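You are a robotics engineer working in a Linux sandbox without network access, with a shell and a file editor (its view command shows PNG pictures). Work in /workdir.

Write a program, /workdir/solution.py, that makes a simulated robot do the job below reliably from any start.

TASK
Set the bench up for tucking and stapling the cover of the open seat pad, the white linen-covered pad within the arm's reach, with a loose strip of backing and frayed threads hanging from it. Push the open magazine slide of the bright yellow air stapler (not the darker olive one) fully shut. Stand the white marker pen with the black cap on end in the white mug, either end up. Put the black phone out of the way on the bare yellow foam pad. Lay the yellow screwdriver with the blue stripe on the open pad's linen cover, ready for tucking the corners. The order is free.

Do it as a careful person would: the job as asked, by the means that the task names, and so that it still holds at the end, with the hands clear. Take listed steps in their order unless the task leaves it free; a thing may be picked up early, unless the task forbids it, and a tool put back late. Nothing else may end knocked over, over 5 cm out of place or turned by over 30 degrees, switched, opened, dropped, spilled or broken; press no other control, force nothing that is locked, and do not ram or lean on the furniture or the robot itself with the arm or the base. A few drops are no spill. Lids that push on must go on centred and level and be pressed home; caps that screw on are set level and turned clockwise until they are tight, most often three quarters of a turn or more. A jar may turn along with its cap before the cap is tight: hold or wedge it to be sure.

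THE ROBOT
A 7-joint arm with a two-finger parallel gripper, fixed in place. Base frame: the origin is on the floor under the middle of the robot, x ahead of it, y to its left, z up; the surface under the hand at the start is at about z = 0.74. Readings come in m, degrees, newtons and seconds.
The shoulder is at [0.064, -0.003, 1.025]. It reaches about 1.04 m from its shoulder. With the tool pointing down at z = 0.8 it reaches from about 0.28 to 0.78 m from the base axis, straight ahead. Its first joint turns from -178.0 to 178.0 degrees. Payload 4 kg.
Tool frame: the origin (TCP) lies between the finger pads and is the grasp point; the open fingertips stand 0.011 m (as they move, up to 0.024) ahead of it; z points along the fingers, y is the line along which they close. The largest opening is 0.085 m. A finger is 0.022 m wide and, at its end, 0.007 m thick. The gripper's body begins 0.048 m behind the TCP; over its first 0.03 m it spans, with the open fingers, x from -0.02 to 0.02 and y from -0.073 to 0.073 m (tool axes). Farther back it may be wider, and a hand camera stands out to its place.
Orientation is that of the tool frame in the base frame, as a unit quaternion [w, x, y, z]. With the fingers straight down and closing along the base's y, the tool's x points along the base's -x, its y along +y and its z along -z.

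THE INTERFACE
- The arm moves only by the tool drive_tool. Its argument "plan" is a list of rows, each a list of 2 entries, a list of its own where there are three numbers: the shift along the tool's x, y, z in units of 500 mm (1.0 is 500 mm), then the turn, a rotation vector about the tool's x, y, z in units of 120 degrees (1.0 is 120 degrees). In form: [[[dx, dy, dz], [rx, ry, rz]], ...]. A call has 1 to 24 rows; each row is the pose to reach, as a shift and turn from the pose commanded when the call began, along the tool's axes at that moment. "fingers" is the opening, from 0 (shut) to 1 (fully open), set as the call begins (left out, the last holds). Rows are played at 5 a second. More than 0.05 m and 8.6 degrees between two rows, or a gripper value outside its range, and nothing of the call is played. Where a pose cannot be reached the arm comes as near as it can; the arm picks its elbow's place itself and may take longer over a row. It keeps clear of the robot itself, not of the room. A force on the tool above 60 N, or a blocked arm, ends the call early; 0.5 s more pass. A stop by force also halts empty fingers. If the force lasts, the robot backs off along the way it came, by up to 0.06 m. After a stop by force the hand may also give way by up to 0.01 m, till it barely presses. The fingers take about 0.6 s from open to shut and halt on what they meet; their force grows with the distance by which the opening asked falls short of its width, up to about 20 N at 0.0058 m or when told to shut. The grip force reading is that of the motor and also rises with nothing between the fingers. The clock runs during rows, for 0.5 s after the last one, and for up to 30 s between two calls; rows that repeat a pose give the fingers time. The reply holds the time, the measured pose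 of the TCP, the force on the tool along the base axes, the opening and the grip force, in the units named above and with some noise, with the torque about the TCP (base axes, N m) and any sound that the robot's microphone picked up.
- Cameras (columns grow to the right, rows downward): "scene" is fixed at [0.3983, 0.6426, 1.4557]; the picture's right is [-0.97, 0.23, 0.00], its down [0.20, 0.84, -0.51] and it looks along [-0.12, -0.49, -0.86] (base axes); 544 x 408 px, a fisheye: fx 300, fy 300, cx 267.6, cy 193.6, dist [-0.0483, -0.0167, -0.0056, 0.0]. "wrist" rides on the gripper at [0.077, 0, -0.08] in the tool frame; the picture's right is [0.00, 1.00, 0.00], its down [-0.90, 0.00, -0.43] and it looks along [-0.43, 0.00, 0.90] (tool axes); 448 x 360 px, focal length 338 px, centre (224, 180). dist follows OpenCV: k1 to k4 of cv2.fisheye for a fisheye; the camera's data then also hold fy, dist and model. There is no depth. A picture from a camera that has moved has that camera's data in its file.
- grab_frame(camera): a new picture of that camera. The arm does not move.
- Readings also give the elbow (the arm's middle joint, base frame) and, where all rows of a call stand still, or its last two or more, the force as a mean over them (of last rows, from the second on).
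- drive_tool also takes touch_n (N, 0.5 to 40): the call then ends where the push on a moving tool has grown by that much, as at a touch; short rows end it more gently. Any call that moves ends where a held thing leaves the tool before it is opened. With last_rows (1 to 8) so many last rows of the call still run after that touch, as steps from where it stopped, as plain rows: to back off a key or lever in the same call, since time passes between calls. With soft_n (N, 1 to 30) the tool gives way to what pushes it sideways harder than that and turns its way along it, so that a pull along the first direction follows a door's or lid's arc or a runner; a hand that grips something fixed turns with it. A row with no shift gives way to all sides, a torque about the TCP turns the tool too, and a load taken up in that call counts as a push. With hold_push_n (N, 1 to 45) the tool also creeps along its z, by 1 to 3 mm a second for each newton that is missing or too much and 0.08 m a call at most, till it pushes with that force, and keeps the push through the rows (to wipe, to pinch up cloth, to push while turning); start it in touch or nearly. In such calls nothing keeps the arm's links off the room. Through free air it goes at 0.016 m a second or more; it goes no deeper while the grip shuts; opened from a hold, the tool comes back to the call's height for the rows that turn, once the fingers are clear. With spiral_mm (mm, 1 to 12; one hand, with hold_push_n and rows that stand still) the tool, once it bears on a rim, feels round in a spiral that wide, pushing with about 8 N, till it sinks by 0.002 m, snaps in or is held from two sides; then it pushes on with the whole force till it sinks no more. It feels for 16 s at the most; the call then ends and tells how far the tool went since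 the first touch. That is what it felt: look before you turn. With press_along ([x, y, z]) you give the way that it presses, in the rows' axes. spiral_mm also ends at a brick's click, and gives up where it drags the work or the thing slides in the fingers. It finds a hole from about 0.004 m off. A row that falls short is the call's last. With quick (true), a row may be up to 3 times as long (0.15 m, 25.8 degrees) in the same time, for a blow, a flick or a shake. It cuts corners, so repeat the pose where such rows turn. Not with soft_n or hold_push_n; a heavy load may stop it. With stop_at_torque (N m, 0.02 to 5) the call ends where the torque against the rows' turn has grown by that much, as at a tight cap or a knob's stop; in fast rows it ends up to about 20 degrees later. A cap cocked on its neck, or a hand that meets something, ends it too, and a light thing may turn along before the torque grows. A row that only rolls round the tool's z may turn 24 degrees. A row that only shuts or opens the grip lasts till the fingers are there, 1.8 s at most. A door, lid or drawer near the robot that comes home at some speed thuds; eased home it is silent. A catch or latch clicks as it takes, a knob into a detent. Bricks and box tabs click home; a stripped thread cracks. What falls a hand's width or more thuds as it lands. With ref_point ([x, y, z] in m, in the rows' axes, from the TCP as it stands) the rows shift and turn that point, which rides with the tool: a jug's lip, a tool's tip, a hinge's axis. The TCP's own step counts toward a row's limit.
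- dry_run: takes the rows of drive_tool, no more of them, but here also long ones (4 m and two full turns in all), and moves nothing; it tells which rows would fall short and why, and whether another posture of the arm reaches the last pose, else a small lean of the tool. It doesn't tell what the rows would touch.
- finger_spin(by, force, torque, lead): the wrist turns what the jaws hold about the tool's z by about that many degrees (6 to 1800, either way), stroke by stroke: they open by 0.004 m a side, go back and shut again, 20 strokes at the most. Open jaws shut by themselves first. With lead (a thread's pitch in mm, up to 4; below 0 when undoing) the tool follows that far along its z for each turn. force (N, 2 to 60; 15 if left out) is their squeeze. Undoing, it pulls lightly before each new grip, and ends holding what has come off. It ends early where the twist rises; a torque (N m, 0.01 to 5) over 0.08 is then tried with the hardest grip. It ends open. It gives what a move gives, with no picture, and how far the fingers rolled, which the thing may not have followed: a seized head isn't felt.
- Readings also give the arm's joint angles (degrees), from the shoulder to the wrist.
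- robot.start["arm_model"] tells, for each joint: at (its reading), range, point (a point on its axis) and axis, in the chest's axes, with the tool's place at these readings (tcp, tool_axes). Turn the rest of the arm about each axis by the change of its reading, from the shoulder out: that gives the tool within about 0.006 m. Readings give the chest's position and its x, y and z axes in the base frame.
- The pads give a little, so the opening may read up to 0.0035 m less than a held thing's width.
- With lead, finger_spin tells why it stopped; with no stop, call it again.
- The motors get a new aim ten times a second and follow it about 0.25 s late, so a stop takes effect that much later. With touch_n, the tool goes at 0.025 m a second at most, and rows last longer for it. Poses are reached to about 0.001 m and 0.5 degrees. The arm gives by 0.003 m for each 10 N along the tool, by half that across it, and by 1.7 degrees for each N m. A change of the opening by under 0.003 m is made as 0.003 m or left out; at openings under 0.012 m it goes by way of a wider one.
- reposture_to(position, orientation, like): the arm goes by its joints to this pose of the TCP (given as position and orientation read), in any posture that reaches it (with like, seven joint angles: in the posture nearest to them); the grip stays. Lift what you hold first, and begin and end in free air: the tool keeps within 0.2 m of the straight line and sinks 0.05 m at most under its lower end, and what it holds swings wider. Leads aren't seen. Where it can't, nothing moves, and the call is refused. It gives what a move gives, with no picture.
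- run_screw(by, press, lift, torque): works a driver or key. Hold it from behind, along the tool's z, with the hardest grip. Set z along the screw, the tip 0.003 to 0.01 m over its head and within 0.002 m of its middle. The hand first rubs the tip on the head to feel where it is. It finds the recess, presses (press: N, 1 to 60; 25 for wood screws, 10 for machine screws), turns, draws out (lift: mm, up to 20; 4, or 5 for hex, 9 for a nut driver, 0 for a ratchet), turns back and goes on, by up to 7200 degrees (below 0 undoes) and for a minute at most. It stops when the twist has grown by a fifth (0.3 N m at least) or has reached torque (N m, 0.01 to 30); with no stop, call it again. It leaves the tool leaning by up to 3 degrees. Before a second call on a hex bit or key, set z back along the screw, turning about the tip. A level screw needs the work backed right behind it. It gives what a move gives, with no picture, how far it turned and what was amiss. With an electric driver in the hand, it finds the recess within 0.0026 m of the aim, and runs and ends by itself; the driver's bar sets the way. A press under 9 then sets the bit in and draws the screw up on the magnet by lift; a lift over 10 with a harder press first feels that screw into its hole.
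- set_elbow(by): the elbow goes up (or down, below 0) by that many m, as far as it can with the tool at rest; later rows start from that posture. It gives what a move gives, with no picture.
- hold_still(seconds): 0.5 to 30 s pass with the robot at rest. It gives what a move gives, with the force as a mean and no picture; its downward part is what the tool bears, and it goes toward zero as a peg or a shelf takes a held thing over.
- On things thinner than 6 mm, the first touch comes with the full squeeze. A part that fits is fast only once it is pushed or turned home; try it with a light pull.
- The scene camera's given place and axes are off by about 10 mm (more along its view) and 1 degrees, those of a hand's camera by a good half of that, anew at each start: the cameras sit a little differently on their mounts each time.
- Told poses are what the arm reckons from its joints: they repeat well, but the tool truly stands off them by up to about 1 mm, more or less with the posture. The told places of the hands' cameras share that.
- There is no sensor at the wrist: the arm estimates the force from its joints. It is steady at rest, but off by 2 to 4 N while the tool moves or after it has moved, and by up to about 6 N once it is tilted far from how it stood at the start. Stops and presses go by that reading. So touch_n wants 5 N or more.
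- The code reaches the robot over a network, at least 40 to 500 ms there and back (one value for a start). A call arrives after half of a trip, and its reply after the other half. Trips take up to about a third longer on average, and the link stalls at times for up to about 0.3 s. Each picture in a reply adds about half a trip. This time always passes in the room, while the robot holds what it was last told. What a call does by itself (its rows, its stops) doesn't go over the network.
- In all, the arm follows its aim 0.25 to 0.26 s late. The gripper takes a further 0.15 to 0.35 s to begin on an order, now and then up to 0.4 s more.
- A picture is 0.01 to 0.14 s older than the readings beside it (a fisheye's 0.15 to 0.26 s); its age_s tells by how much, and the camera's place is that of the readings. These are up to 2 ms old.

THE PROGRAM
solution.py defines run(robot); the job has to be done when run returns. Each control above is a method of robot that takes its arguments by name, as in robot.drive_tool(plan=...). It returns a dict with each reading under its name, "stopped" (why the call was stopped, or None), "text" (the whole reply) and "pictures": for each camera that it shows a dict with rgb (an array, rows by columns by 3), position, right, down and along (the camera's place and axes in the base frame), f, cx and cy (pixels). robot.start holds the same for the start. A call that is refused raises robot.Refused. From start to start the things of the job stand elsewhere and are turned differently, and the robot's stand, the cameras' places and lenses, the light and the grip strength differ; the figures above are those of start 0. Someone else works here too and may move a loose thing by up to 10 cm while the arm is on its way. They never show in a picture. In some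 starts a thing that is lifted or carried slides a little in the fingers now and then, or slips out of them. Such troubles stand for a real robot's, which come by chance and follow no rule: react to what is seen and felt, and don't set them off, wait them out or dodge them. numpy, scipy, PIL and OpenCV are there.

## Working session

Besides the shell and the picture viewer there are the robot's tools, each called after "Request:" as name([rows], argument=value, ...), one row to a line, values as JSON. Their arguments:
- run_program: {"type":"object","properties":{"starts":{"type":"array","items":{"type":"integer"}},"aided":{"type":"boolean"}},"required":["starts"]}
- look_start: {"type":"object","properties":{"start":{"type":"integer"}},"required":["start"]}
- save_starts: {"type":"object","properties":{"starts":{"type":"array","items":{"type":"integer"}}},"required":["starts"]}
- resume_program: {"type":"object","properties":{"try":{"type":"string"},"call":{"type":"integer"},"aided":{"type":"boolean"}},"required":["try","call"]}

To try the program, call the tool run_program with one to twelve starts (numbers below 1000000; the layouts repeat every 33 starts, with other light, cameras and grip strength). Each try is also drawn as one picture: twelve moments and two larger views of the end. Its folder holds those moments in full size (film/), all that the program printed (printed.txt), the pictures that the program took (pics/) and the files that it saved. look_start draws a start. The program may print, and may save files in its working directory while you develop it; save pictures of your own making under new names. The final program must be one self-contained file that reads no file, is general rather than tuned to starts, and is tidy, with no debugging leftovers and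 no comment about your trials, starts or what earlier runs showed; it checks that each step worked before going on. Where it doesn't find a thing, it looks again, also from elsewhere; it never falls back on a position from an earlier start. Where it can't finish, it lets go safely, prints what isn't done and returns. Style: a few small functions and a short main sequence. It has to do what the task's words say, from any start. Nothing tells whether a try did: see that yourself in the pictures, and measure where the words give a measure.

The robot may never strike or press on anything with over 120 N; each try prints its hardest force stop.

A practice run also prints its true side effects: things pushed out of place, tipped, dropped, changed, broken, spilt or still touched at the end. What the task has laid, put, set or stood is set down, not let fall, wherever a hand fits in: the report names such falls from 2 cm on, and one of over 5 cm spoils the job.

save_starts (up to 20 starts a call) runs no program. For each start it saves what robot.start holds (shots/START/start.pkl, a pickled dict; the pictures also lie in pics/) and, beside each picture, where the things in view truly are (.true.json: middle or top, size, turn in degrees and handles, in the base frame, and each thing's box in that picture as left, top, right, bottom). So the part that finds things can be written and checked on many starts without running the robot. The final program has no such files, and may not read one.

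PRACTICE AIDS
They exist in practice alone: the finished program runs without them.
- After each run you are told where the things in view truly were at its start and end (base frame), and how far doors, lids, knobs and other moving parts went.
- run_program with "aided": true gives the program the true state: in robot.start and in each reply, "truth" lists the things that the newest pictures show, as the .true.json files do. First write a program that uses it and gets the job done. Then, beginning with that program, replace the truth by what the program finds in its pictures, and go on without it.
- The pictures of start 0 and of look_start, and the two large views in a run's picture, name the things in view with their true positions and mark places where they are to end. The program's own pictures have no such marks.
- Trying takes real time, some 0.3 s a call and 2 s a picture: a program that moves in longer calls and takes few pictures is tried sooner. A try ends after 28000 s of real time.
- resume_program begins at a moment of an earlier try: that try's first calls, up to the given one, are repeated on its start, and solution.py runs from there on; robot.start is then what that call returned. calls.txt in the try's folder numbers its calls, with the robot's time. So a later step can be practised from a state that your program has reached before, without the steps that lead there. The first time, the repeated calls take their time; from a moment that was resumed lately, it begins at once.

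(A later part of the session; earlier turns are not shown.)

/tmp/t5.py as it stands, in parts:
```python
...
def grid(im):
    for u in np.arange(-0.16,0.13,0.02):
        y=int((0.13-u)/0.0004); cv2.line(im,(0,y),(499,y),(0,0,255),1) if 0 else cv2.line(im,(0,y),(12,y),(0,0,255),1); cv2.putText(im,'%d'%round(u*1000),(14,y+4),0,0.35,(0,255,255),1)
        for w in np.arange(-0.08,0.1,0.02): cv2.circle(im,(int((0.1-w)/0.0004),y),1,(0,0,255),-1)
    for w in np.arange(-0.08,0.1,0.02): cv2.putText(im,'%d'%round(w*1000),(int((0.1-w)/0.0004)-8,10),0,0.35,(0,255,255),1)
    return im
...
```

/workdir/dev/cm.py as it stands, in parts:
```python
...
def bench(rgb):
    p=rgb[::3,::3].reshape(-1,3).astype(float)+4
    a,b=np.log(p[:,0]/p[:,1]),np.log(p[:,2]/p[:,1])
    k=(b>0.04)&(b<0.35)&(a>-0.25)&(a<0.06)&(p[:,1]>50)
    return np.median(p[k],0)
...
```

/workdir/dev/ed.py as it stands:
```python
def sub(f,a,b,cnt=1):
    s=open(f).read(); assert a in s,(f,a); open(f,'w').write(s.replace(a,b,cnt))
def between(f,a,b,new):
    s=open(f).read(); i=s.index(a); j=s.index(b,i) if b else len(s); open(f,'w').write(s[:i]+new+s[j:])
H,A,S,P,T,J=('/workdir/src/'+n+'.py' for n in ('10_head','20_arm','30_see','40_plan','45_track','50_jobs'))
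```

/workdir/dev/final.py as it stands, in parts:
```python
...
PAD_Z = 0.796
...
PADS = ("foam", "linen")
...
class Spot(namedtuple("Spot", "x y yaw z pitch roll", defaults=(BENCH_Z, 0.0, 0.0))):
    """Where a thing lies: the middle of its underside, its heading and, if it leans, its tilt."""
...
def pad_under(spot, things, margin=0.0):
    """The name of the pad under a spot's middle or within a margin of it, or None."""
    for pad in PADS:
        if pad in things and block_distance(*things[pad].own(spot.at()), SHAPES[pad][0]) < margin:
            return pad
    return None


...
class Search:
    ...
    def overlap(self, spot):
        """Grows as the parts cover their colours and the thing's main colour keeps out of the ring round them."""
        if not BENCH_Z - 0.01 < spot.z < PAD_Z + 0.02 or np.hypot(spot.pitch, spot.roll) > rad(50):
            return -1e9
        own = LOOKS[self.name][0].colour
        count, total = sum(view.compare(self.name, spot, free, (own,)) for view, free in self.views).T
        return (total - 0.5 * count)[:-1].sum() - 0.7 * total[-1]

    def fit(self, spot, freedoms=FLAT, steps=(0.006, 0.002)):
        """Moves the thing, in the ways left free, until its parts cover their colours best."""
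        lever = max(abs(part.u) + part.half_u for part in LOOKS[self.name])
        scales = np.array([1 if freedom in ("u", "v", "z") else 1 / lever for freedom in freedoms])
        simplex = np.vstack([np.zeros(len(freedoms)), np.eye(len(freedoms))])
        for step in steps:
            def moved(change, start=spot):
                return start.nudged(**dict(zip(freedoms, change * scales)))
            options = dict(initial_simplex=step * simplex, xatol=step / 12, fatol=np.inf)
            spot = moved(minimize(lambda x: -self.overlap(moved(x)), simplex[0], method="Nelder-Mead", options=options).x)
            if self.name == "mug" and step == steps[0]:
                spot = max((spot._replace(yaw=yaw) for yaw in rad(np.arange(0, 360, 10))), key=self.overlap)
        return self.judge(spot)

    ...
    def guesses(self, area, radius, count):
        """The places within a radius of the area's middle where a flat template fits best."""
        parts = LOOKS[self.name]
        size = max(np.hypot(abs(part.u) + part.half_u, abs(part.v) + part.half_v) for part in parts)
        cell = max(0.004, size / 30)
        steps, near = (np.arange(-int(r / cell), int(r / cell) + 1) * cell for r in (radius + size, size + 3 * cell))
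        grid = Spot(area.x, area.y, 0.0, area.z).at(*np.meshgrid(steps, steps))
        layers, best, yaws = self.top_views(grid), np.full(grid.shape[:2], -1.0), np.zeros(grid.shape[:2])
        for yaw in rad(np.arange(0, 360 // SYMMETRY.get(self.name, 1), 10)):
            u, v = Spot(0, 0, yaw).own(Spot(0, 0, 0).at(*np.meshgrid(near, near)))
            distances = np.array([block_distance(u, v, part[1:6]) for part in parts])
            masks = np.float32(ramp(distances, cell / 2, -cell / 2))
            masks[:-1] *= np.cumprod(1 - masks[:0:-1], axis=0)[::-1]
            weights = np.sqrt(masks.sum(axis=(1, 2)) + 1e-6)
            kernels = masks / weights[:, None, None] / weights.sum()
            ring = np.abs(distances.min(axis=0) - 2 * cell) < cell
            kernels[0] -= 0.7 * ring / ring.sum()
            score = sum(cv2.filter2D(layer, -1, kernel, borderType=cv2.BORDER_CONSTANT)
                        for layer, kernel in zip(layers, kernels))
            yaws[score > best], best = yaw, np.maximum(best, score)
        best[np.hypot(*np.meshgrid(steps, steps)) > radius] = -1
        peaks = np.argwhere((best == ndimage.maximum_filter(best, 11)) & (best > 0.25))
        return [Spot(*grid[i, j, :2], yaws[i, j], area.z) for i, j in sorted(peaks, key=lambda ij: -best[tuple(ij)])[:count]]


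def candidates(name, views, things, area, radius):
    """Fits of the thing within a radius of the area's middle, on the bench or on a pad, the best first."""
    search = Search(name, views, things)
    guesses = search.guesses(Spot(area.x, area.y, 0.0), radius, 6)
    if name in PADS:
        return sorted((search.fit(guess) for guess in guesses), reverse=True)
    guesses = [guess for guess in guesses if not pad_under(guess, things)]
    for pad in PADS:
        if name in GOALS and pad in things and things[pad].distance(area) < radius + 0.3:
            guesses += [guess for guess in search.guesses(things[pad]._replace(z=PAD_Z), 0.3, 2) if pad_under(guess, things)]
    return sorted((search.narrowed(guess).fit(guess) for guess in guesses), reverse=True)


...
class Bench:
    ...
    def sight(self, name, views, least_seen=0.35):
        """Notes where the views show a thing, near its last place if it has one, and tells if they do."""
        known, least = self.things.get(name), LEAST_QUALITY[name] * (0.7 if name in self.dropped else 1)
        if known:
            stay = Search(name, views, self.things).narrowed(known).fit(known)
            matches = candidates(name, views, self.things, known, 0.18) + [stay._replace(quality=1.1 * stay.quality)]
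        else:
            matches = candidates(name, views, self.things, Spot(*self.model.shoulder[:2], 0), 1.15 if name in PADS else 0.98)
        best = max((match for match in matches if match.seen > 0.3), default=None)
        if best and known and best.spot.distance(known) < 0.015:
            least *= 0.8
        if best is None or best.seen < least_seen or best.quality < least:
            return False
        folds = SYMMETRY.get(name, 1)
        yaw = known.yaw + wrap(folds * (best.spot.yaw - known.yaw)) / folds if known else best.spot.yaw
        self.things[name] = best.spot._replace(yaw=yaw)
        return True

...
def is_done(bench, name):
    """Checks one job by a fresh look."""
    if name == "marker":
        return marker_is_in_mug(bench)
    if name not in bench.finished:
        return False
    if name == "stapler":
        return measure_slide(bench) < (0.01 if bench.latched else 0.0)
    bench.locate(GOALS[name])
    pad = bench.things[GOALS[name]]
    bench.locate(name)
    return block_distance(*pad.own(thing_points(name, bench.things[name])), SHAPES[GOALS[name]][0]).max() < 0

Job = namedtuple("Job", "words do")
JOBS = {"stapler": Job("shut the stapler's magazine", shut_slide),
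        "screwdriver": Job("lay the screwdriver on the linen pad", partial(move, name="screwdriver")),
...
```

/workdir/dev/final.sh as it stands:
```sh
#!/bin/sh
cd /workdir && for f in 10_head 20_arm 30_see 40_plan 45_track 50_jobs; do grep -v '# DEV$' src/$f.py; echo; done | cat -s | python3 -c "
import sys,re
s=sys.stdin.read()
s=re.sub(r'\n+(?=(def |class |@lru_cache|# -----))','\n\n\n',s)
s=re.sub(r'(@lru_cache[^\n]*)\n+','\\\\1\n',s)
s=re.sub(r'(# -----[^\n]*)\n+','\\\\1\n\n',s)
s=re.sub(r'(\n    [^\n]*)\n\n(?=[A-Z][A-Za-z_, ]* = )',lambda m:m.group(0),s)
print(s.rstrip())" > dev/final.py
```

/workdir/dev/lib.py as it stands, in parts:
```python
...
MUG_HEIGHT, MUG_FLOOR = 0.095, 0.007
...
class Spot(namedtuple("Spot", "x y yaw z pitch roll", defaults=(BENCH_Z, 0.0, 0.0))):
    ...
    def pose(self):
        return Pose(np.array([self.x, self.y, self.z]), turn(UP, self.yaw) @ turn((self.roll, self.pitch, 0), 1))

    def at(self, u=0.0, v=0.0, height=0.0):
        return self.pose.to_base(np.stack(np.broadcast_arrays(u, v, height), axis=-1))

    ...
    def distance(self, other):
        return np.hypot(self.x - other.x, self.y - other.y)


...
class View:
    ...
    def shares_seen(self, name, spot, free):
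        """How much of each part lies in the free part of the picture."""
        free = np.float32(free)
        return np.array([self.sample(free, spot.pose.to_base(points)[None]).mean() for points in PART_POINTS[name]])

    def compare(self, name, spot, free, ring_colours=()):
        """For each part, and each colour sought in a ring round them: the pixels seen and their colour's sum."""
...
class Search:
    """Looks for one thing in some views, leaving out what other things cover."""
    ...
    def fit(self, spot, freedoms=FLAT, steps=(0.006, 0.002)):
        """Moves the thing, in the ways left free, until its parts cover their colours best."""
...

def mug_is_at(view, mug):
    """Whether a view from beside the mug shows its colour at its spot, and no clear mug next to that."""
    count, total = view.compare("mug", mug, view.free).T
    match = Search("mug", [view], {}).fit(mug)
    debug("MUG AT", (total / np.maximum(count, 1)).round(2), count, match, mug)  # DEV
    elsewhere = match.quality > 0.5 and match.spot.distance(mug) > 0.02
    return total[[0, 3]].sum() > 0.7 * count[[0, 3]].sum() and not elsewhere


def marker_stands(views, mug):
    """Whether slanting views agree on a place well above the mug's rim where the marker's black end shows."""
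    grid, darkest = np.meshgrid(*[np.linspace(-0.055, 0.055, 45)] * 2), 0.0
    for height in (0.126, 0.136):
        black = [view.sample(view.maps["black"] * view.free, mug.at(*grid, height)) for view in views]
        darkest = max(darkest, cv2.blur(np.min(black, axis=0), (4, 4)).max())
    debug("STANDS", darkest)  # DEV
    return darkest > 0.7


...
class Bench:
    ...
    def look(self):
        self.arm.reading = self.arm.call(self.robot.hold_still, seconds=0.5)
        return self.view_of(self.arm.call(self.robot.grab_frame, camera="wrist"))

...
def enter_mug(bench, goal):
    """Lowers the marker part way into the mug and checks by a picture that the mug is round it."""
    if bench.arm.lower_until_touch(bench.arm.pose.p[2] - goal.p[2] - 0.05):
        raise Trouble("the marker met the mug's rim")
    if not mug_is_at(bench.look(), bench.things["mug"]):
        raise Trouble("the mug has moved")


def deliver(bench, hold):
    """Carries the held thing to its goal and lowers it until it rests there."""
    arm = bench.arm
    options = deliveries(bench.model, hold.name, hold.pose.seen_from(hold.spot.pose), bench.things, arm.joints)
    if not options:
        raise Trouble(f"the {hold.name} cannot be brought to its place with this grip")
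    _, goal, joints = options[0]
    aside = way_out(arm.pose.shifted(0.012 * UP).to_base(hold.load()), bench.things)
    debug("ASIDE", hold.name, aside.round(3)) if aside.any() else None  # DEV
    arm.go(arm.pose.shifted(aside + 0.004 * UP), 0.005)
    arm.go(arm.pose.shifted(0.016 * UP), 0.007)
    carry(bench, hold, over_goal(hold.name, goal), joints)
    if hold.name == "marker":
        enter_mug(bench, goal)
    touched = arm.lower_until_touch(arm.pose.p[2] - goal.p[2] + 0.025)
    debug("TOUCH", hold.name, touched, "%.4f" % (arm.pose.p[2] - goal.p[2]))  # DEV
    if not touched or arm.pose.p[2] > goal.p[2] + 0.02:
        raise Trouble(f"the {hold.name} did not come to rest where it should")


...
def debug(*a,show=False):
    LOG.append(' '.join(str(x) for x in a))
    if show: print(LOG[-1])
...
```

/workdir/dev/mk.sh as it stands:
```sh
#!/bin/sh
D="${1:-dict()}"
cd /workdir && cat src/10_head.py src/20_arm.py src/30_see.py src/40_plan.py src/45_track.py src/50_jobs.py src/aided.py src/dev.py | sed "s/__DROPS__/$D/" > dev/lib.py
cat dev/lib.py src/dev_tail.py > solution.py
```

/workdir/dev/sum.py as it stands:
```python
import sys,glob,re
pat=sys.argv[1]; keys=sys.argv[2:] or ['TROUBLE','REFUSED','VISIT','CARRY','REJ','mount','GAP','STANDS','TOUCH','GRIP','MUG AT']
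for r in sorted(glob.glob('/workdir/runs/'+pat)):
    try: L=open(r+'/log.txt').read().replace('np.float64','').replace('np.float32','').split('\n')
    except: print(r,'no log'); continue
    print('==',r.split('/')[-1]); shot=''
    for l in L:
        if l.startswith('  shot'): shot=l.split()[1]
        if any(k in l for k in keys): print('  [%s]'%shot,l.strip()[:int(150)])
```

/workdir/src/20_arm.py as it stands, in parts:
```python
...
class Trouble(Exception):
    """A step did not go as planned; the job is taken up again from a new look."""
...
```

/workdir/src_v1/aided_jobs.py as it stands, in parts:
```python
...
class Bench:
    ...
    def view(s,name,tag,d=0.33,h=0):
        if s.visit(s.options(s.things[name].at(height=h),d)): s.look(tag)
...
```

```bash
cd /workdir; python3 - <<'EOF'
import sys; sys.path.insert(0,'dev')
from ed import *
between(S,'def mug_is_at(','def marker_stands(','''def mug_has_gone(view, mug):
    """Whether a view from beside the mug shows that it has left its spot; one that misses its mouth cannot tell."""
    sight = view.camera.p - mug.at(height=MUG_HEIGHT)
    if sight[2] < 0.2 * np.linalg.norm(sight) or view.shares_seen("mug", mug, view.free)[-1] < 0.5:
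        return False
    count, total = view.compare("mug", mug, view.free)[[0, -1]].sum(axis=0)
    debug("MUG AT", total / count, Search("mug", [view], {}).fit(mug).spot.distance(mug))  # DEV
    return total < 0.85 * count or Search("mug", [view], {}).fit(mug).spot.distance(mug) > 0.011


''')
sub(J,'if not mug_is_at(bench.look(), bench.things["mug"]):','if mug_has_gone(bench.look(), bench.things["mug"]):')
sub(J,'''    if not touched or arm.pose.p[2] > goal.p[2] + 0.02:
        raise Trouble(f"the {hold.name} did not come to rest where it should")''','''    lowest = -0.65 * MUG_FLOOR if hold.name == "marker" else -0.025
    if not (touched and lowest < arm.pose.p[2] - goal.p[2] < 0.02):
        raise Trouble(f"the {hold.name} did not come to rest at the height of its place")''')
EOF
python3 dev/sum.py '025_*' TROUBLE 'TRUE MOVE' GRIP LEANING| cut -c1-150 | grep -v "not found"; grep -n -B22 "did not close" runs/025_start32/log.txt | cut -c1-200
```

```text
== 025_start25
  [19] GRIP screwdriver 0.0297
  [20] TRUE MOVE screwdriver [ 0.491  0.528 -0.785  0.74   0.     0.   ] [0.159 0.712 1.047 0.795 0.    0.   ]
  [25] GRIP phone 0.0799
  [26] TRUE MOVE phone [0.556 0.284 4.067 0.74  0.    0.   ] [0.756 0.598 3.84  0.795 0.    0.   ]
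  [31] TRUE MOVE marker [0.706 0.188 0.07  0.74  0.    0.   ] [0.613 0.159 0.035 0.74  0.    0.   ]
  [31] TROUBLE marker the marker has moved
  [35] GRIP marker 0.0168
  [36] TRUE MOVE marker [0.613 0.159 0.035 0.74  0.    0.   ] [ 0.778  0.055 -1.152  0.796  0.     0.   ]
== 025_start26
  [19] GRIP screwdriver 0.0297
  [20] TRUE MOVE screwdriver [ 0.614 -0.276  2.409  0.74   0.     0.   ] [0.739 0.066 1.222 0.796 0.    0.   ]
  [25] TRUE MOVE phone [ 0.3   -0.491 -1.082  0.74   0.     0.   ] [ 0.346 -0.57  -1.1    0.74   0.     0.   ]
  [25] TROUBLE phone the phone has moved
  [29] GRIP phone 0.0801
  [30] TRUE MOVE phone [ 0.346 -0.57  -1.1    0.74   0.     0.   ] [ 0.662 -0.695 -0.89   0.795  0.     0.   ]
  [35] GRIP marker 0.0199
  [35] TROUBLE marker the thing slipped out of the fingers
  [36] TRUE MOVE marker [ 0.272 -0.643  2.234  0.74   0.     0.   ] [ 0.253 -0.617  2.182  0.738  0.     0.   ]
  [43] LEANING marker q 0.72 flat 0.73 z 0.740 [2.1 0. ] [-0.  -2.3  0.5] 18
  [45] GRIP marker 0.0192
  [45] TROUBLE marker the thing slipped out of the fingers
  [53] LEANING marker q 0.70 flat 0.71 z 0.740 [2.2 0. ] [ 0.9 -1.8 -0.6] 72
  [55] GRIP marker 0.0175
  [55] TROUBLE marker the thing slipped out of the fingers
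  [63] LEANING marker q 0.71 flat 0.71 z 0.740 [2.2 0. ] [ 0.3 -1.4 -0.7] 72
  [65] GRIP marker 0.0175
  [66] TRUE MOVE marker [ 0.253 -0.617  2.182  0.737  0.     0.   ] [ 0.099 -0.74  -2.321  0.798  0.     0.   ]
  [67] TRUE MOVE marker [ 0.099 -0.74  -2.321  0.798  0.     0.   ] [ 0.101 -0.734 -3.107  0.747  0.     0.   ]
== 025_start27
  [19] GRIP screwdriver 0.0295
  [20] TRUE MOVE screwdriver [0.534 0.547 0.995 0.74  0.    0.   ] [0.163 0.597 1.571 0.796 0.    0.   ]
  [25] GRIP phone 0.08
  [26] TRUE MOVE phone [0.653 0.096 4.049 0.74  0.    0.   ] [0.815 0.51  3.665 0.795 0.    0.   ]
  [31] GRIP marker 0.02
  [32] TRUE MOVE marker [ 0.836 -0.13  -2.88   0.74   0.     0.   ] [0.82  0.056 0.017 0.799 0.    0.   ]
== 025_start28
  [19] GRIP screwdriver 0.0297
  [20] TRUE MOVE screwdriver [ 0.642  0.322 -3.037  0.74   0.     0.   ] [ 0.46   0.635 -1.379  0.794  0.     0.   ]
  [25] TRUE MOVE phone [ 0.55 -0.01  0.    0.74  0.    0.  ] [ 0.617 -0.024  0.035  0.74   0.     0.   ]
  [25] TROUBLE phone the phone has moved
  [27] TROUBLE phone there was no room to grip the phone
  [28] TRUE MOVE phone [ 0.617 -0.024  0.035  0.74   0.     0.   ] [ 0.649 -0.024  0.035  0.74   0.     0.   ]
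  [31] GRIP phone 0.0801
  [32] TRUE MOVE phone [ 0.649 -0.024  0.035  0.74   0.     0.   ] [ 0.926 -0.034  0.     0.794  0.     0.   ]
  [45] GRIP marker 0.0199
  [45] TROUBLE marker the thing slipped out of the fingers
  [46] TRUE MOVE marker [ 0.487 -0.315  1.868  0.74   0.     0.   ] [ 0.454 -0.234  2.007  0.738  0.     0.   ]
  [53] LEANING marker q 0.68 flat 0.69 z 0.741 [2.1 0. ] [-1.5 -0.   1.3] 18
  [55] GRIP marker 0.0168
  [56] TRUE MOVE marker [ 0.454 -0.234  2.007  0.738  0.     0.   ] [ 0.55  -0.129 -2.042  0.797  0.     0.   ]
== 025_start29
  [19] GRIP screwdriver 0.0297
  [20] TRUE MOVE screwdriver [ 0.736  0.251 -0.017  0.74   0.     0.   ] [0.463 0.562 1.92  0.795 0.    0.   ]
  [25] TRUE MOVE phone [ 0.499 -0.14  -0.052  0.74   0.     0.   ] [ 0.579 -0.119 -0.105  0.74   0.     0.   ]
  [25] TROUBLE phone the phone has moved
  [30] GRIP phone 0.0801
  [31] TRUE MOVE phone [ 0.579 -0.119 -0.105  0.74   0.     0.   ] [ 0.942 -0.038  0.     0.794  0.     0.   ]
  [36] GRIP marker 0.02
  [37] TRUE MOVE marker [ 0.662 -0.268  2.67   0.74   0.     0.   ] [ 0.647 -0.446  0.995  0.798  0.     0.   ]
== 025_start31
  [19] GRIP screwdriver 0.0296
  [20] TRUE MOVE screwdriver [0.341 0.625 0.838 0.74  0.    0.   ] [0.083 0.716 1.222 0.796 0.    0.   ]
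  [25] GRIP phone 0.0799
  [26] TRUE MOVE phone [0.43  0.214 4.136 0.74  0.    0.   ] [0.721 0.575 0.698 0.795 0.    0.   ]
  [31] GRIP marker 0.0204
  [32] TRUE MOVE marker [ 5.960e-01  1.000e-03 -2.356e+00  7.400e-01  0.000e+00  0.000e+00] [0.666 0.195 1.763 0.797 0.    0.   ]
  [33] TRUE MOVE marker [0.666 0.195 1.763 0.797 0.    0.   ] [0.661 0.195 0.087 0.747 0.    0.   ]
== 025_start32
  [19] GRIP screwdriver 0.0296
  [20] TRUE MOVE screwdriver [0.55  0.523 0.838 0.74  0.    0.   ] [0.098 0.63  1.571 0.796 0.    0.   ]
  [25] GRIP phone 0.08
  [26] TRUE MOVE phone [0.569 0.05  2.356 0.74  0.    0.   ] [0.779 0.52  3.84  0.794 0.    0.   ]
  [31] GRIP marker 0.0
  [31] TROUBLE marker the fingers did not close on the marker
  [32] TRUE MOVE marker [ 0.733 -0.071 -0.942  0.74   0.     0.   ] [ 0.659 -0.096 -1.1    0.736  0.     0.   ]
  [35] GRIP marker 0.0168
  [36] TRUE MOVE marker [ 0.659 -0.096 -1.1    0.736  0.     0.   ] [ 0.75   0.087 -2.985  0.796  0.     0.   ]
== 025_start34
  [19] GRIP screwdriver 0.0294
  [20] TRUE MOVE screwdriver [0.675 0.137 2.915 0.74  0.    0.   ] [ 0.528  0.465 -1.396  0.796  0.     0.   ]
  [25] GRIP phone 0.08
  [26] TRUE MOVE phone [ 0.518 -0.27   1.658  0.74   0.     0.   ] [ 0.98  -0.051  3.142  0.793  0.     0.   ]
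  [30] TRUE MOVE mug [ 0.672 -0.328 -0.489  0.74   0.     0.   ] [ 0.687 -0.251 -0.524  0.74   0.     0.   ]
  [31] GRIP marker 0.0205
  [32] TRUE MOVE marker [ 0.62  -0.478  0.925  0.74   0.     0.   ] [ 0.673 -0.328  2.164  0.798  0.     0.   ]
== 025_start35
  [19] GRIP screwdriver 0.0296
  [20] TRUE MOVE screwdriver [0.557 0.111 3.037 0.74  0.    0.   ] [ 0.555  0.349 -2.793  0.796  0.     0.   ]
  [26] GRIP phone 0.08
  [27] TRUE MOVE phone [ 0.428 -0.29   0.017  0.74   0.     0.   ] [ 0.919 -0.097  2.967  0.794  0.     0.   ]
  [32] GRIP marker 0.02
  [33] TRUE MOVE marker [ 0.496 -0.393 -2.95   0.74   0.     0.   ] [ 0.623 -0.555 -1.292  0.799  0.     0.   ]
== 025_start39
  [19] GRIP screwdriver 0.0295
  [20] TRUE MOVE screwdriver [0.904 0.108 0.    0.74  0.    0.   ] [0.592 0.421 0.698 0.797 0.    0.   ]
  [25] GRIP phone 0.08
  [26] TRUE MOVE phone [ 0.489 -0.276  1.379  0.74   0.     0.   ] [ 0.96  -0.09   0.     0.794  0.     0.   ]
  [31] GRIP marker 0.0201
  [32] TRUE MOVE marker [ 0.478 -0.544  3.107  0.74   0.     0.   ] [ 0.629 -0.564 -0.052  0.795  0.     0.   ]
== 025_start53
  [19] GRIP screwdriver 0.0297
  [20] TRUE MOVE screwdriver [ 0.331  0.33  -2.374  0.74   0.     0.   ] [ 0.215  0.566 -1.92   0.796  0.     0.   ]
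  [25] GRIP phone 0.08
  [26] TRUE MOVE phone [0.583 0.028 1.152 0.74  0.    0.   ] [0.771 0.521 0.698 0.794 0.    0.   ]
  [31] GRIP marker 0.0168
  [32] TRUE MOVE marker [ 0.689 -0.074 -0.227  0.74   0.     0.   ] [ 0.912 -0.055 -1.484  0.796  0.     0.   ]
== 025_start66
  [19] GRIP screwdriver 0.0295
  [20] TRUE MOVE screwdriver [ 0.42   0.528 -0.785  0.74   0.     0.   ] [0.081 0.715 1.047 0.796 0.    0.   ]
  [25] TRUE MOVE phone [ 0.55   0.173 -1.03   0.74   0.     0.   ] [ 0.489  0.157 -1.047  0.74   0.     0.   ]
  [25] TROUBLE phone the phone has moved
  [29] GRIP phone 0.0799
  [30] TRUE MOVE phone [ 0.489  0.157 -1.047  0.74   0.     0.   ] [0.722 0.574 0.698 0.795 0.    0.   ]
  [35] GRIP marker 0.0168
  [35] TROUBLE marker the thing slipped out of the fingers
  [43] LEANING marker q 0.75 flat 0.74 z 0.742 [0.6 0. ] [0.  0.4 2.4] 0
  [45] GRIP marker 0.0168
  [45] TROUBLE marker the thing slipped out of the fingers
  [46] TRUE MOVE marker [ 0.66   0.026 -0.716  0.74   0.     0.   ] [ 0.652  0.036 -0.733  0.738  0.     0.   ]
  [53] LEANING marker q 0.75 flat 0.74 z 0.742 [0.9 0. ] [0.6 1.  1.8] 18
  [55] GRIP marker 0.0168
  [56] TRUE MOVE marker [ 0.652  0.036 -0.733  0.738  0.     0.   ] [0.796 0.073 0.122 0.796 0.    0.   ]
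180-   t=310.5 [0.6697, -0.0627, 0.9754] F [0.1, -0.5, 2.5] w 0.0852 [-6, 28, 0, 90, 0, 36, 0]   
181-   t=311.3 [0.6686, -0.0626, 0.9648] F [0.2, -1.0, 1.3] w 0.0852 [-6, 29, 0, 90, 0, 36, 0]   
182-  shot 29 look_at/locate
183-    sight marker q 0.89 seen 1.00 ok [ 0.735 -0.068  5.336  0.74   0.     0.   ] err -0.8 3.4 -0.3
184-plan marker [array([ 1.046, -0.043,  0.   ]), array([10.,  0.]), array([  3.,  49.,  -0.,  64.,   9.,  62., -61.]), array([0.745, 0.07 , 0.86 ]), array([-21.,  63.,   0.,  66., -82.,  84., -52.])]
185-   t=319.5 [0.7139, -0.0149, 0.9881] F [0.2, -1.4, 0.4] w 0.0852 [3, 39, 0, 64, 9, 62, -60]   
186-   t=321.0 [0.698, -0.0154, 0.8762] F [-0.1, -0.2, 1.6] w 0.0852 [3, 49, 1, 64, 9, 62, -60]   
187-  shot 30 still_there/reach_round
188-    sight marker q 0.81 seen 0.83 ok [ 0.735 -0.069  5.337  0.74   0.     0.   ] err -0.8 3.1 -0.2
189-    rivals [0.81 0.5  0.3  0.21 0.16]
190-   t=325.5 [0.6977, -0.0158, 0.876] F [0.0, -0.4, 1.6] w 0.038 [3, 49, 1, 64, 9, 62, -60]   
191-   t=329.2 [0.7041, -0.0263, 0.8066] F [-2.1, -0.7, 1.4] w 0.038 [2, 54, 2, 66, 9, 54, -60]   
192-  shot 31 still_there/reach_round
193-    sight marker q 0.78 seen 0.83 ok [ 0.735 -0.069  5.335  0.74   0.     0.   ] err -0.8 2.9 -0.3
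194-    rivals [0.78 0.5 ]
195-   t=333.2 [0.7043, -0.0259, 0.8072] F [-1.8, -0.6, 1.3] w 0.0384 [2, 54, 2, 66, 9, 54, -60]   
196-   t=335.4 [0.7088, -0.0318, 0.7672] F [0.3, -1.1, 0.7] w 0.038 [1, 58, 0, 66, 10, 50, -61]   
197-   t=337.6 [0.7083, -0.0317, 0.7674] F [-0.4, -0.4, 0.2] w 0.0 [1, 58, 0, 66, 10, 50, -61]   
198-GRIP marker 0.0
199-   t=339.8 [0.7084, -0.0317, 0.7674] F [-0.4, -0.4, 0.2] w 0.0448 [1, 58, 0, 66, 10, 50, -61]   
200-   t=341.3 [0.7051, -0.0273, 0.7971] F [0.2, -0.2, 1.6] w 0.0448 [2, 55, 0, 66, 10, 53, -61]   
201-   t=342.5 [0.6966, -0.016, 0.876] F [0.6, -1.3, -0.8] w 0.0448 [3, 49, 1, 64, 9, 62, -60]   
202:TROUBLE marker the fingers did not close on the marker
```

```bash
cd /workdir; for r in 26 66 28; do echo == $r; grep -B7 "slipped out" runs/025_start$r/log.txt | cut -c1-230 | grep -v -E "sight|rivals"; done
```

```text
== 26
   t=345.1 [0.2415, -0.6038, 0.7727] F [-0.1, 0.0, -0.4] w 0.0199 [-84, 49, -7, 98, -50, 10, 76]   
   t=346.3 [0.242, -0.6046, 0.7883] F [0.1, 0.3, -0.1] w 0.0199 [-82, 47, -4, 98, -50, 13, 74]   
dry every row is in reach
   t=347.7 [0.2438, -0.6023, 0.8934] F [0.7, -0.3, 0.6] w 0.0 [-74, 36, 9, 94, -41, 29, 61] NOT ARRIVED 0.0507 47.0 stopped in row 5: the held thing left the tool; the commanded pose is  
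   t=349.9 [0.2438, -0.6024, 0.8933] F [0.5, -0.3, 0.8] w 0.0448 [-74, 36, 9, 94, -41, 29, 61]   
   t=351.0 [0.2347, -0.5904, 0.919] F [2.1, -1.6, -0.6] w 0.0448 [-73, 33, 11, 95, -39, 32, 59]   
   t=352.2 [0.2108, -0.5595, 0.9891] F [-0.7, 0.0, 0.0] w 0.0448 [-72, 23, 14, 96, -34, 40, 55]   
TROUBLE marker the thing slipped out of the fingers
--
   t=465.6 [0.2234, -0.5765, 0.7719] F [0.3, -0.6, 1.4] w 0.0192 [-80, 48, 5, 113, 51, -27, -28]   
   t=466.8 [0.2234, -0.5765, 0.7879] F [0.5, 0.0, 0.6] w 0.0192 [-81, 46, 3, 113, 54, -25, -30]   
dry every row is in reach
   t=468.3 [0.2238, -0.5762, 0.8545] F [-0.8, 0.6, 0.0] w 0.0 [-90, 38, -10, 111, 71, -13, -45] NOT ARRIVED 0.0978 51.1 stopped in row 3: the held thing left the tool; the commanded pose is  
   t=470.4 [0.2237, -0.5759, 0.8544] F [0.2, -1.0, 1.4] w 0.0437 [-91, 38, -10, 111, 71, -13, -45]   
   t=471.6 [0.2125, -0.5605, 0.8776] F [-0.1, -0.9, 0.5] w 0.0437 [-96, 34, -16, 114, 79, -10, -52]   
   t=473.0 [0.1836, -0.518, 0.9389] F [0.6, -0.3, 0.4] w 0.0437 [-95, 22, -9, 118, 107, -18, -80]   
TROUBLE marker the thing slipped out of the fingers
--
   t=587.9 [0.2241, -0.5764, 0.7678] F [-0.4, 0.5, 0.4] w 0.0175 [-80, 49, 5, 113, 49, -27, -26]   
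GRIP marker 0.0175
   t=588.8 [0.2241, -0.5763, 0.7717] F [-0.2, -0.9, 0.3] w 0.0175 [-80, 48, 4, 113, 49, -27, -26]   
   t=589.9 [0.2242, -0.5763, 0.788] F [-0.9, -0.3, -0.5] w 0.0 [-82, 46, 2, 113, 52, -24, -28] NOT ARRIVED 0.0005 0.2 stopped in row 3: the held thing left the tool; the commanded pose is  
   t=592.0 [0.2241, -0.5764, 0.7881] F [-0.8, -0.3, -0.8] w 0.0437 [-82, 46, 2, 113, 52, -24, -28]   
   t=593.2 [0.213, -0.5603, 0.8114] F [0.0, -1.8, 1.4] w 0.0437 [-84, 42, 1, 116, 54, -24, -29]   
   t=594.4 [0.1834, -0.5181, 0.8721] F [1.2, -0.6, 0.4] w 0.0437 [-93, 30, -6, 123, 68, -19, -38]   
TROUBLE marker the thing slipped out of the fingers
== 66
   t=383.2 [0.6239, 0.0585, 0.7682] F [1.6, 1.1, 2.7] w 0.0168 [24, 48, 7, 101, 54, 26, -110]   
GRIP marker 0.0168
   t=384.1 [0.6239, 0.0586, 0.7726] F [1.8, 0.8, 0.9] w 0.0168 [24, 48, 7, 101, 54, 26, -109]   
   t=385.4 [0.6235, 0.0591, 0.7888] F [2.3, 2.0, 0.5] w 0.0 [23, 46, 6, 101, 52, 28, -107] NOT ARRIVED 0.0005 0.1 stopped in row 3: the held thing left the tool; the commanded pose is  
   t=387.6 [0.6235, 0.0591, 0.7887] F [2.2, 2.1, 0.5] w 0.044 [23, 46, 6, 101, 52, 28, -107]   
   t=388.8 [0.6116, 0.0687, 0.8144] F [2.3, 3.0, 0.1] w 0.0435 [24, 42, 4, 102, 50, 31, -105]   
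   t=390.1 [0.5818, 0.0957, 0.8841] F [2.8, 0.6, 0.7] w 0.0435 [26, 33, 0, 102, 44, 41, -101]   
TROUBLE marker the thing slipped out of the fingers
--
   t=516.6 [0.6225, 0.06, 0.7725] F [2.9, 0.8, 0.8] w 0.0168 [24, 48, 7, 101, 53, 27, -109]   
   t=517.8 [0.6223, 0.0593, 0.7882] F [1.9, 1.0, 0.7] w 0.0168 [23, 46, 4, 101, 53, 29, -108]   
dry every row is in reach
   t=519.3 [0.6223, 0.0595, 0.8825] F [1.5, 2.5, 0.8] w 0.0 [18, 36, -2, 97, 44, 41, -95] NOT ARRIVED 0.0585 63.6 stopped in row 4: the held thing left the tool; the commanded pose is  
   t=521.5 [0.6224, 0.0594, 0.8827] F [1.4, 2.5, 0.8] w 0.0448 [18, 36, -2, 97, 44, 41, -95]   
   t=522.9 [0.6114, 0.0698, 0.9087] F [2.3, 0.9, 0.6] w 0.0448 [19, 33, -3, 97, 42, 44, -94]   
   t=524.1 [0.5812, 0.0959, 0.9785] F [1.5, 1.0, 1.4] w 0.0448 [22, 26, -5, 95, 38, 54, -90]   
TROUBLE marker the thing slipped out of the fingers
== 28
   t=494.2 [0.471, -0.2667, 0.773] F [0.1, -1.5, -1.2] w 0.0199 [-10, 42, 12, 119, -95, -16, 43]   
   t=495.4 [0.4711, -0.267, 0.7886] F [1.1, -0.2, -1.1] w 0.0199 [-11, 40, 10, 119, -102, -18, 50]   
dry every row is in reach
   t=497.2 [0.4768, -0.2636, 0.898] F [0.3, -0.5, -1.4] w 0.0 [-24, 25, -7, 114, -129, -32, 81] NOT ARRIVED 0.0677 34.8 stopped in row 6: the held thing left the tool; the commanded pose is  
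   t=499.4 [0.4768, -0.2635, 0.8978] F [0.8, -0.5, -0.6] w 0.0448 [-24, 25, -7, 114, -129, -32, 81]   
   t=500.6 [0.4712, -0.2505, 0.9247] F [0.7, -0.3, -0.5] w 0.0448 [-25, 22, -10, 113, -133, -36, 84]   
   t=501.8 [0.4581, -0.2139, 0.9947] F [-0.4, -1.7, -0.5] w 0.0445 [-25, 13, -15, 110, -142, -48, 91]   
TROUBLE marker the thing slipped out of the fingers
```

```bash
cd /workdir; python3 - <<'EOF'
import sys; sys.path.insert(0,'dev')
from ed import *
sub(S,'''            options = dict(initial_simplex=step * simplex, xatol=step / 12, fatol=np.inf)
            spot = moved(minimize(lambda x: -self.overlap(moved(x)), simplex[0], method="Nelder-Mead", options=options).x)
''','''            best = minimize(lambda change: -self.overlap(moved(change)), simplex[0], method="Nelder-Mead",
                            options=dict(initial_simplex=step * simplex, xatol=step / 12, fatol=np.inf))
            spot = moved(best.x)
''')
sub(S,'''        return [Spot(*grid[i, j, :2], yaws[i, j], area.z) for i, j in sorted(peaks, key=lambda ij: -best[tuple(ij)])[:count]]
''','''        peaks = sorted(peaks, key=lambda peak: -best[tuple(peak)])[:count]
        return [Spot(*grid[i, j, :2], yaws[i, j], area.z) for i, j in peaks]
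''')
sub(S,'''            guesses += [guess for guess in search.guesses(things[pad]._replace(z=PAD_Z), 0.3, 2) if pad_under(guess, things)]
''','''            on_top = search.guesses(things[pad]._replace(z=PAD_Z), 0.3, 2)
            guesses += [guess for guess in on_top if pad_under(guess, things)]
''')
sub(T,'''            matches = candidates(name, views, self.things, Spot(*self.model.shoulder[:2], 0), 1.15 if name in PADS else 0.98)
''','''            reach = 1.15 if name in PADS else 0.98
            matches = candidates(name, views, self.things, Spot(*self.model.shoulder[:2], 0), reach)
''')
sub(J,'''.max() < 0

Job =''','''.max() < 0


Job =''') if '.max() < 0\n\nJob =' in open(J).read() else None
s=open(J).read(); print(repr(s[s.index('Job = ')-40:s.index('Job = ')+10]))
EOF
cat > dev/final.py.mk <<'EOF'
import re
parts=[''.join(l for l in open('/workdir/src/%s.py'%n) if not l.rstrip().endswith('# DEV')).strip('\n') for n in '10_head 20_arm 30_see 40_plan 45_track 50_jobs'.split()]
open('/workdir/dev/final.py','w').write('\n\n\n'.join(parts)+'\n')
EOF
printf '#!/bin/sh\npython3 /workdir/dev/final.py.mk\n' > dev/final.sh; sh dev/final.sh; python3 dev/lint.py; sh dev/mk.sh; grep -c '' dev/final.py; python3 - <<'EOF'
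import re
s=open('/workdir/dev/final.py').read()
print([m.group(0)[-30:] for m in re.finditer(r'[^\n]\n\n(def |class |@)[^\n]*',s)], len(re.findall(r'\n\n\n\n',s)))
EOF
```

```text
')), SHAPES[GOALS[name]][0]).max() < 0\n\n\nJob = name'
unused ['run']
undefined []
1380
['y\n\ndef turn(axis, angle):', 'm\n\ndef measured_pose(reading):', 'd", "name spot pose joints")):'] 0
```

Request:
run_program(starts=[34,67,44,12], aided=true)

```text
start 34: the program ran to its end; ended at 567 s after 258 calls; force stops 0; side effects: none; picture: runs/026_start34/film.png
truly, at the start (base frame, m): yellow air stapler magazine slide middle [0.538, -0.068, 0.762], slid to 0.08 (shut 0.0, open 0.11); mobile phone middle [0.518, -0.27, 0.745], turned 5.0 degrees; foam of the bare seat pad top [1.08, -0.15, 0.796], turned -94.0 degrees; marker pen middle [0.62, -0.478, 0.749], turned 53.0 degrees; mug middle [0.688, -0.336, 0.787], turned -28.0 degrees; blue-striped screwdriver middle [0.675, 0.137, 0.755], turned 167.0 degrees; linen cover middle [0.617, 0.499, 0.778], its own corners [[0.29, 0.614, 0.743], [0.478, 0.223, 0.751], [0.898, 0.367, 0.742], [0.767, 0.77, 0.742]], 83% lying open
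truly, at the end (base frame, m): yellow air stapler magazine slide middle [0.618, -0.068, 0.762], slid to 0.0001 (shut 0.0, open 0.11); mobile phone middle [0.991, -0.051, 0.801], turned 90.0 degrees; foam of the bare seat pad top [1.08, -0.15, 0.796], turned -94.0 degrees; marker pen middle [0.672, -0.325, 0.814], turned -33.0 degrees; mug middle [0.688, -0.336, 0.787], turned -28.0 degrees; blue-striped screwdriver middle [0.527, 0.468, 0.812], turned -80.0 degrees; linen cover middle [0.617, 0.499, 0.778], its own corners [[0.288, 0.615, 0.747], [0.478, 0.223, 0.751], [0.898, 0.367, 0.742], [0.767, 0.77, 0.742]], 83% lying open
truly, parts that move: yellow air stapler magazine slide slides from 0 (shut) to 110 (open) mm: 80 at the start, 0.1 to 80 on the way, 0.1 at the end; yellow air stapler trigger turns from 0 (shut) to 14 (open) degrees: -0 at the start, -0 to -0 on the way, -0 at the end; olive air stapler magazine slide slides from 0 (shut) to 110 (open) mm: 0 at the start, 0 to 0 on the way, 0 at the end; olive air stapler trigger turns from 0 (shut) to 14 (open) degrees: -0 at the start, -0 to -0 on the way, -0 at the end
DRAG phone [ 0.519 -0.27   1.666  0.74   0.     0.   ] [ 0.549 -0.27   1.666  0.74   0.     0.   ]
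While trying to put the phone on the foam pad: there was no room to grip the phone.
While trying to stand the marker in the mug: the fingers did not close on the marker.
Done: shut the stapler's magazine.
Done: lay the screwdriver on the linen pad.
Done: put the phone on the foam pad.
Done: stand the marker in the mug.

start 67: the program ran to its end; ended at 482 s after 237 calls; force stops 0; side effects: none; picture: runs/026_start67/film.png
truly, at the start (base frame, m): yellow air stapler magazine slide middle [0.538, -0.068, 0.762], slid to 0.08 (shut 0.0, open 0.11); mobile phone middle [0.518, -0.27, 0.745], turned 5.0 degrees; foam of the bare seat pad top [1.08, -0.15, 0.796], turned -94.0 degrees; marker pen middle [0.62, -0.478, 0.749], turned 52.0 degrees; mug middle [0.688, -0.336, 0.787], turned -28.0 degrees; blue-striped screwdriver middle [0.676, 0.137, 0.755], turned 167.0 degrees; linen cover middle [0.617, 0.499, 0.778], its own corners [[0.29, 0.614, 0.743], [0.478, 0.223, 0.751], [0.898, 0.367, 0.742], [0.767, 0.769, 0.742]], 83% lying open; yellow air stapler hose coupler middle [0.519, 0.01, 0.762], turned -90.0 degrees; backing strip middle [0.388, 0.424, 0.718], its own corners [[0.307, 0.59, 0.681], [0.42, 0.242, 0.681], [0.468, 0.257, 0.753], [0.355, 0.606, 0.753]], 60% lying open; yellow air stapler middle [0.645, -0.009, 0.762], turned -90.0 degrees
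truly, at the end (base frame, m): yellow air stapler magazine slide middle [0.618, -0.068, 0.762], slid to 0.0001 (shut 0.0, open 0.11); mobile phone middle [1.002, -0.055, 0.801], turned 90.0 degrees; foam of the bare seat pad top [1.08, -0.15, 0.796], turned -94.0 degrees; marker pen middle [0.673, -0.328, 0.814], turned 45.0 degrees; mug middle [0.688, -0.336, 0.787], turned -28.0 degrees; blue-striped screwdriver middle [0.529, 0.464, 0.812], turned -80.0 degrees; linen cover middle [0.617, 0.499, 0.778], its own corners [[0.288, 0.615, 0.747], [0.478, 0.223, 0.75], [0.898, 0.367, 0.742], [0.767, 0.769, 0.742]], 83% lying open
truly, parts that move: yellow air stapler magazine slide slides from 0 (shut) to 110 (open) mm: 80 at the start, 0.1 to 80 on the way, 0.1 at the end; yellow air stapler trigger turns from 0 (shut) to 14 (open) degrees: -0 at the start, -0 to -0 on the way, -0 at the end; olive air stapler magazine slide slides from 0 (shut) to 110 (open) mm: 0 at the start, 0 to 0 on the way, 0 at the end
While trying to put the phone on the foam pad: the phone has moved.
Done: shut the stapler's magazine.
Done: lay the screwdriver on the linen pad.
Done: put the phone on the foam pad.
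Done: stand the marker in the mug.

start 44: the program ran to its end; ended at 575 s after 255 calls; force stops 0; side effects: none; picture: runs/026_start44/film.png
truly, at the start (base frame, m): yellow air stapler magazine slide middle [0.534, 0.155, 0.762], slid to 0.08 (shut 0.0, open 0.11); mobile phone middle [0.692, 0.059, 0.745], turned 47.0 degrees; foam of the bare seat pad top [0.976, 0.481, 0.796], turned -49.0 degrees; marker pen middle [0.769, -0.105, 0.749], turned 30.0 degrees; mug middle [0.788, 0.153, 0.787], turned -113.0 degrees; blue-striped screwdriver middle [0.632, 0.386, 0.755], turned -45.0 degrees; linen cover middle [0.19, 0.612, 0.778], its own corners [[-0.123, 0.463, 0.743], [0.286, 0.319, 0.751], [0.481, 0.718, 0.742], [0.104, 0.91, 0.742]], 83% lying open
truly, at the end (base frame, m): yellow air stapler magazine slide middle [0.591, 0.212, 0.762], slid to -0.0 (shut 0.0, open 0.11); mobile phone middle [0.853, 0.511, 0.801], turned 120.0 degrees; foam of the bare seat pad top [0.976, 0.481, 0.796], turned -49.0 degrees; marker pen middle [0.795, 0.171, 0.814], turned -36.0 degrees; mug middle [0.788, 0.153, 0.787], turned -113.0 degrees; linen cover middle [0.19, 0.612, 0.778], its own corners [[-0.125, 0.462, 0.747], [0.286, 0.319, 0.751], [0.481, 0.718, 0.742], [0.104, 0.91, 0.742]], 83% lying open; loose thread middle [0.737, 0.276, 0.741]; yellow air stapler hose coupler middle [0.466, 0.197, 0.762], turned -45.0 degrees; yellow air stapler middle [0.568, 0.273, 0.762], turned -45.0 degrees
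truly, parts that move: yellow air stapler magazine slide slides from 0 (shut) to 110 (open) mm: 80 at the start, 0 to 80 on the way, -0 at the end; yellow air stapler trigger turns from 0 (shut) to 14 (open) degrees: -0 at the start, -0 to -0 on the way, -0 at the end
While trying to put the phone on the foam pad: the thing slipped out of the fingers.
Done: shut the stapler's magazine.
Done: lay the screwdriver on the linen pad.
Done: put the phone on the foam pad.
Done: stand the marker in the mug.

start 12: the program ran to its end; ended at 558 s after 224 calls; force stops 0; side effects: none; picture: runs/026_start12/film.png
truly, at the start (base frame, m): yellow air stapler magazine slide middle [0.438, -0.068, 0.762], slid to 0.08 (shut 0.0, open 0.11); mobile phone middle [0.45, -0.212, 0.745], turned 81.0 degrees; foam of the bare seat pad top [0.98, -0.15, 0.796], turned -94.0 degrees; marker pen middle [0.48, -0.45, 0.749], turned -88.0 degrees; mug middle [0.619, -0.329, 0.787], turned 2.0 degrees; blue-striped screwdriver middle [0.788, 0.154, 0.755], turned -16.0 degrees; linen cover middle [0.517, 0.499, 0.778], its own corners [[0.19, 0.614, 0.743], [0.378, 0.223, 0.751], [0.798, 0.367, 0.742], [0.667, 0.769, 0.742]], 83% lying open; backing strip middle [0.288, 0.424, 0.718], its own corners [[0.207, 0.59, 0.681], [0.32, 0.242, 0.681], [0.368, 0.258, 0.753], [0.255, 0.606, 0.753]], 60% lying open; yellow air stapler hose coupler middle [0.419, 0.01, 0.762], turned -90.0 degrees
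truly, at the end (base frame, m): yellow air stapler magazine slide middle [0.518, -0.068, 0.762], slid to -0.0 (shut 0.0, open 0.11); mobile phone middle [0.921, -0.092, 0.801], turned -100.0 degrees; foam of the bare seat pad top [0.98, -0.15, 0.796], turned -94.0 degrees; marker pen middle [0.6, -0.328, 0.814], turned -87.0 degrees; mug middle [0.619, -0.329, 0.787], turned 2.0 degrees; blue-striped screwdriver middle [0.501, 0.558, 0.813], turned 30.0 degrees; linen cover middle [0.517, 0.499, 0.778], its own corners [[0.188, 0.615, 0.747], [0.378, 0.223, 0.751], [0.798, 0.367, 0.742], [0.667, 0.769, 0.742]], 83% lying open; loose thread middle [0.667, -0.126, 0.741]
truly, parts that move: yellow air stapler magazine slide slides from 0 (shut) to 110 (open) mm: 80 at the start, -0 to 80 on the way, -0 at the end; yellow air stapler trigger turns from 0 (shut) to 14 (open) degrees: -0 at the start, -0 to -0 on the way, -0 at the end; olive air stapler magazine slide slides from 0 (shut) to 110 (open) mm: 0 at the start, 0 to 0 on the way, 0 at the end
Done: shut the stapler's magazine.
Done: lay the screwdriver on the linen pad.
Done: put the phone on the foam pad.
Done: stand the marker in the mug.
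```

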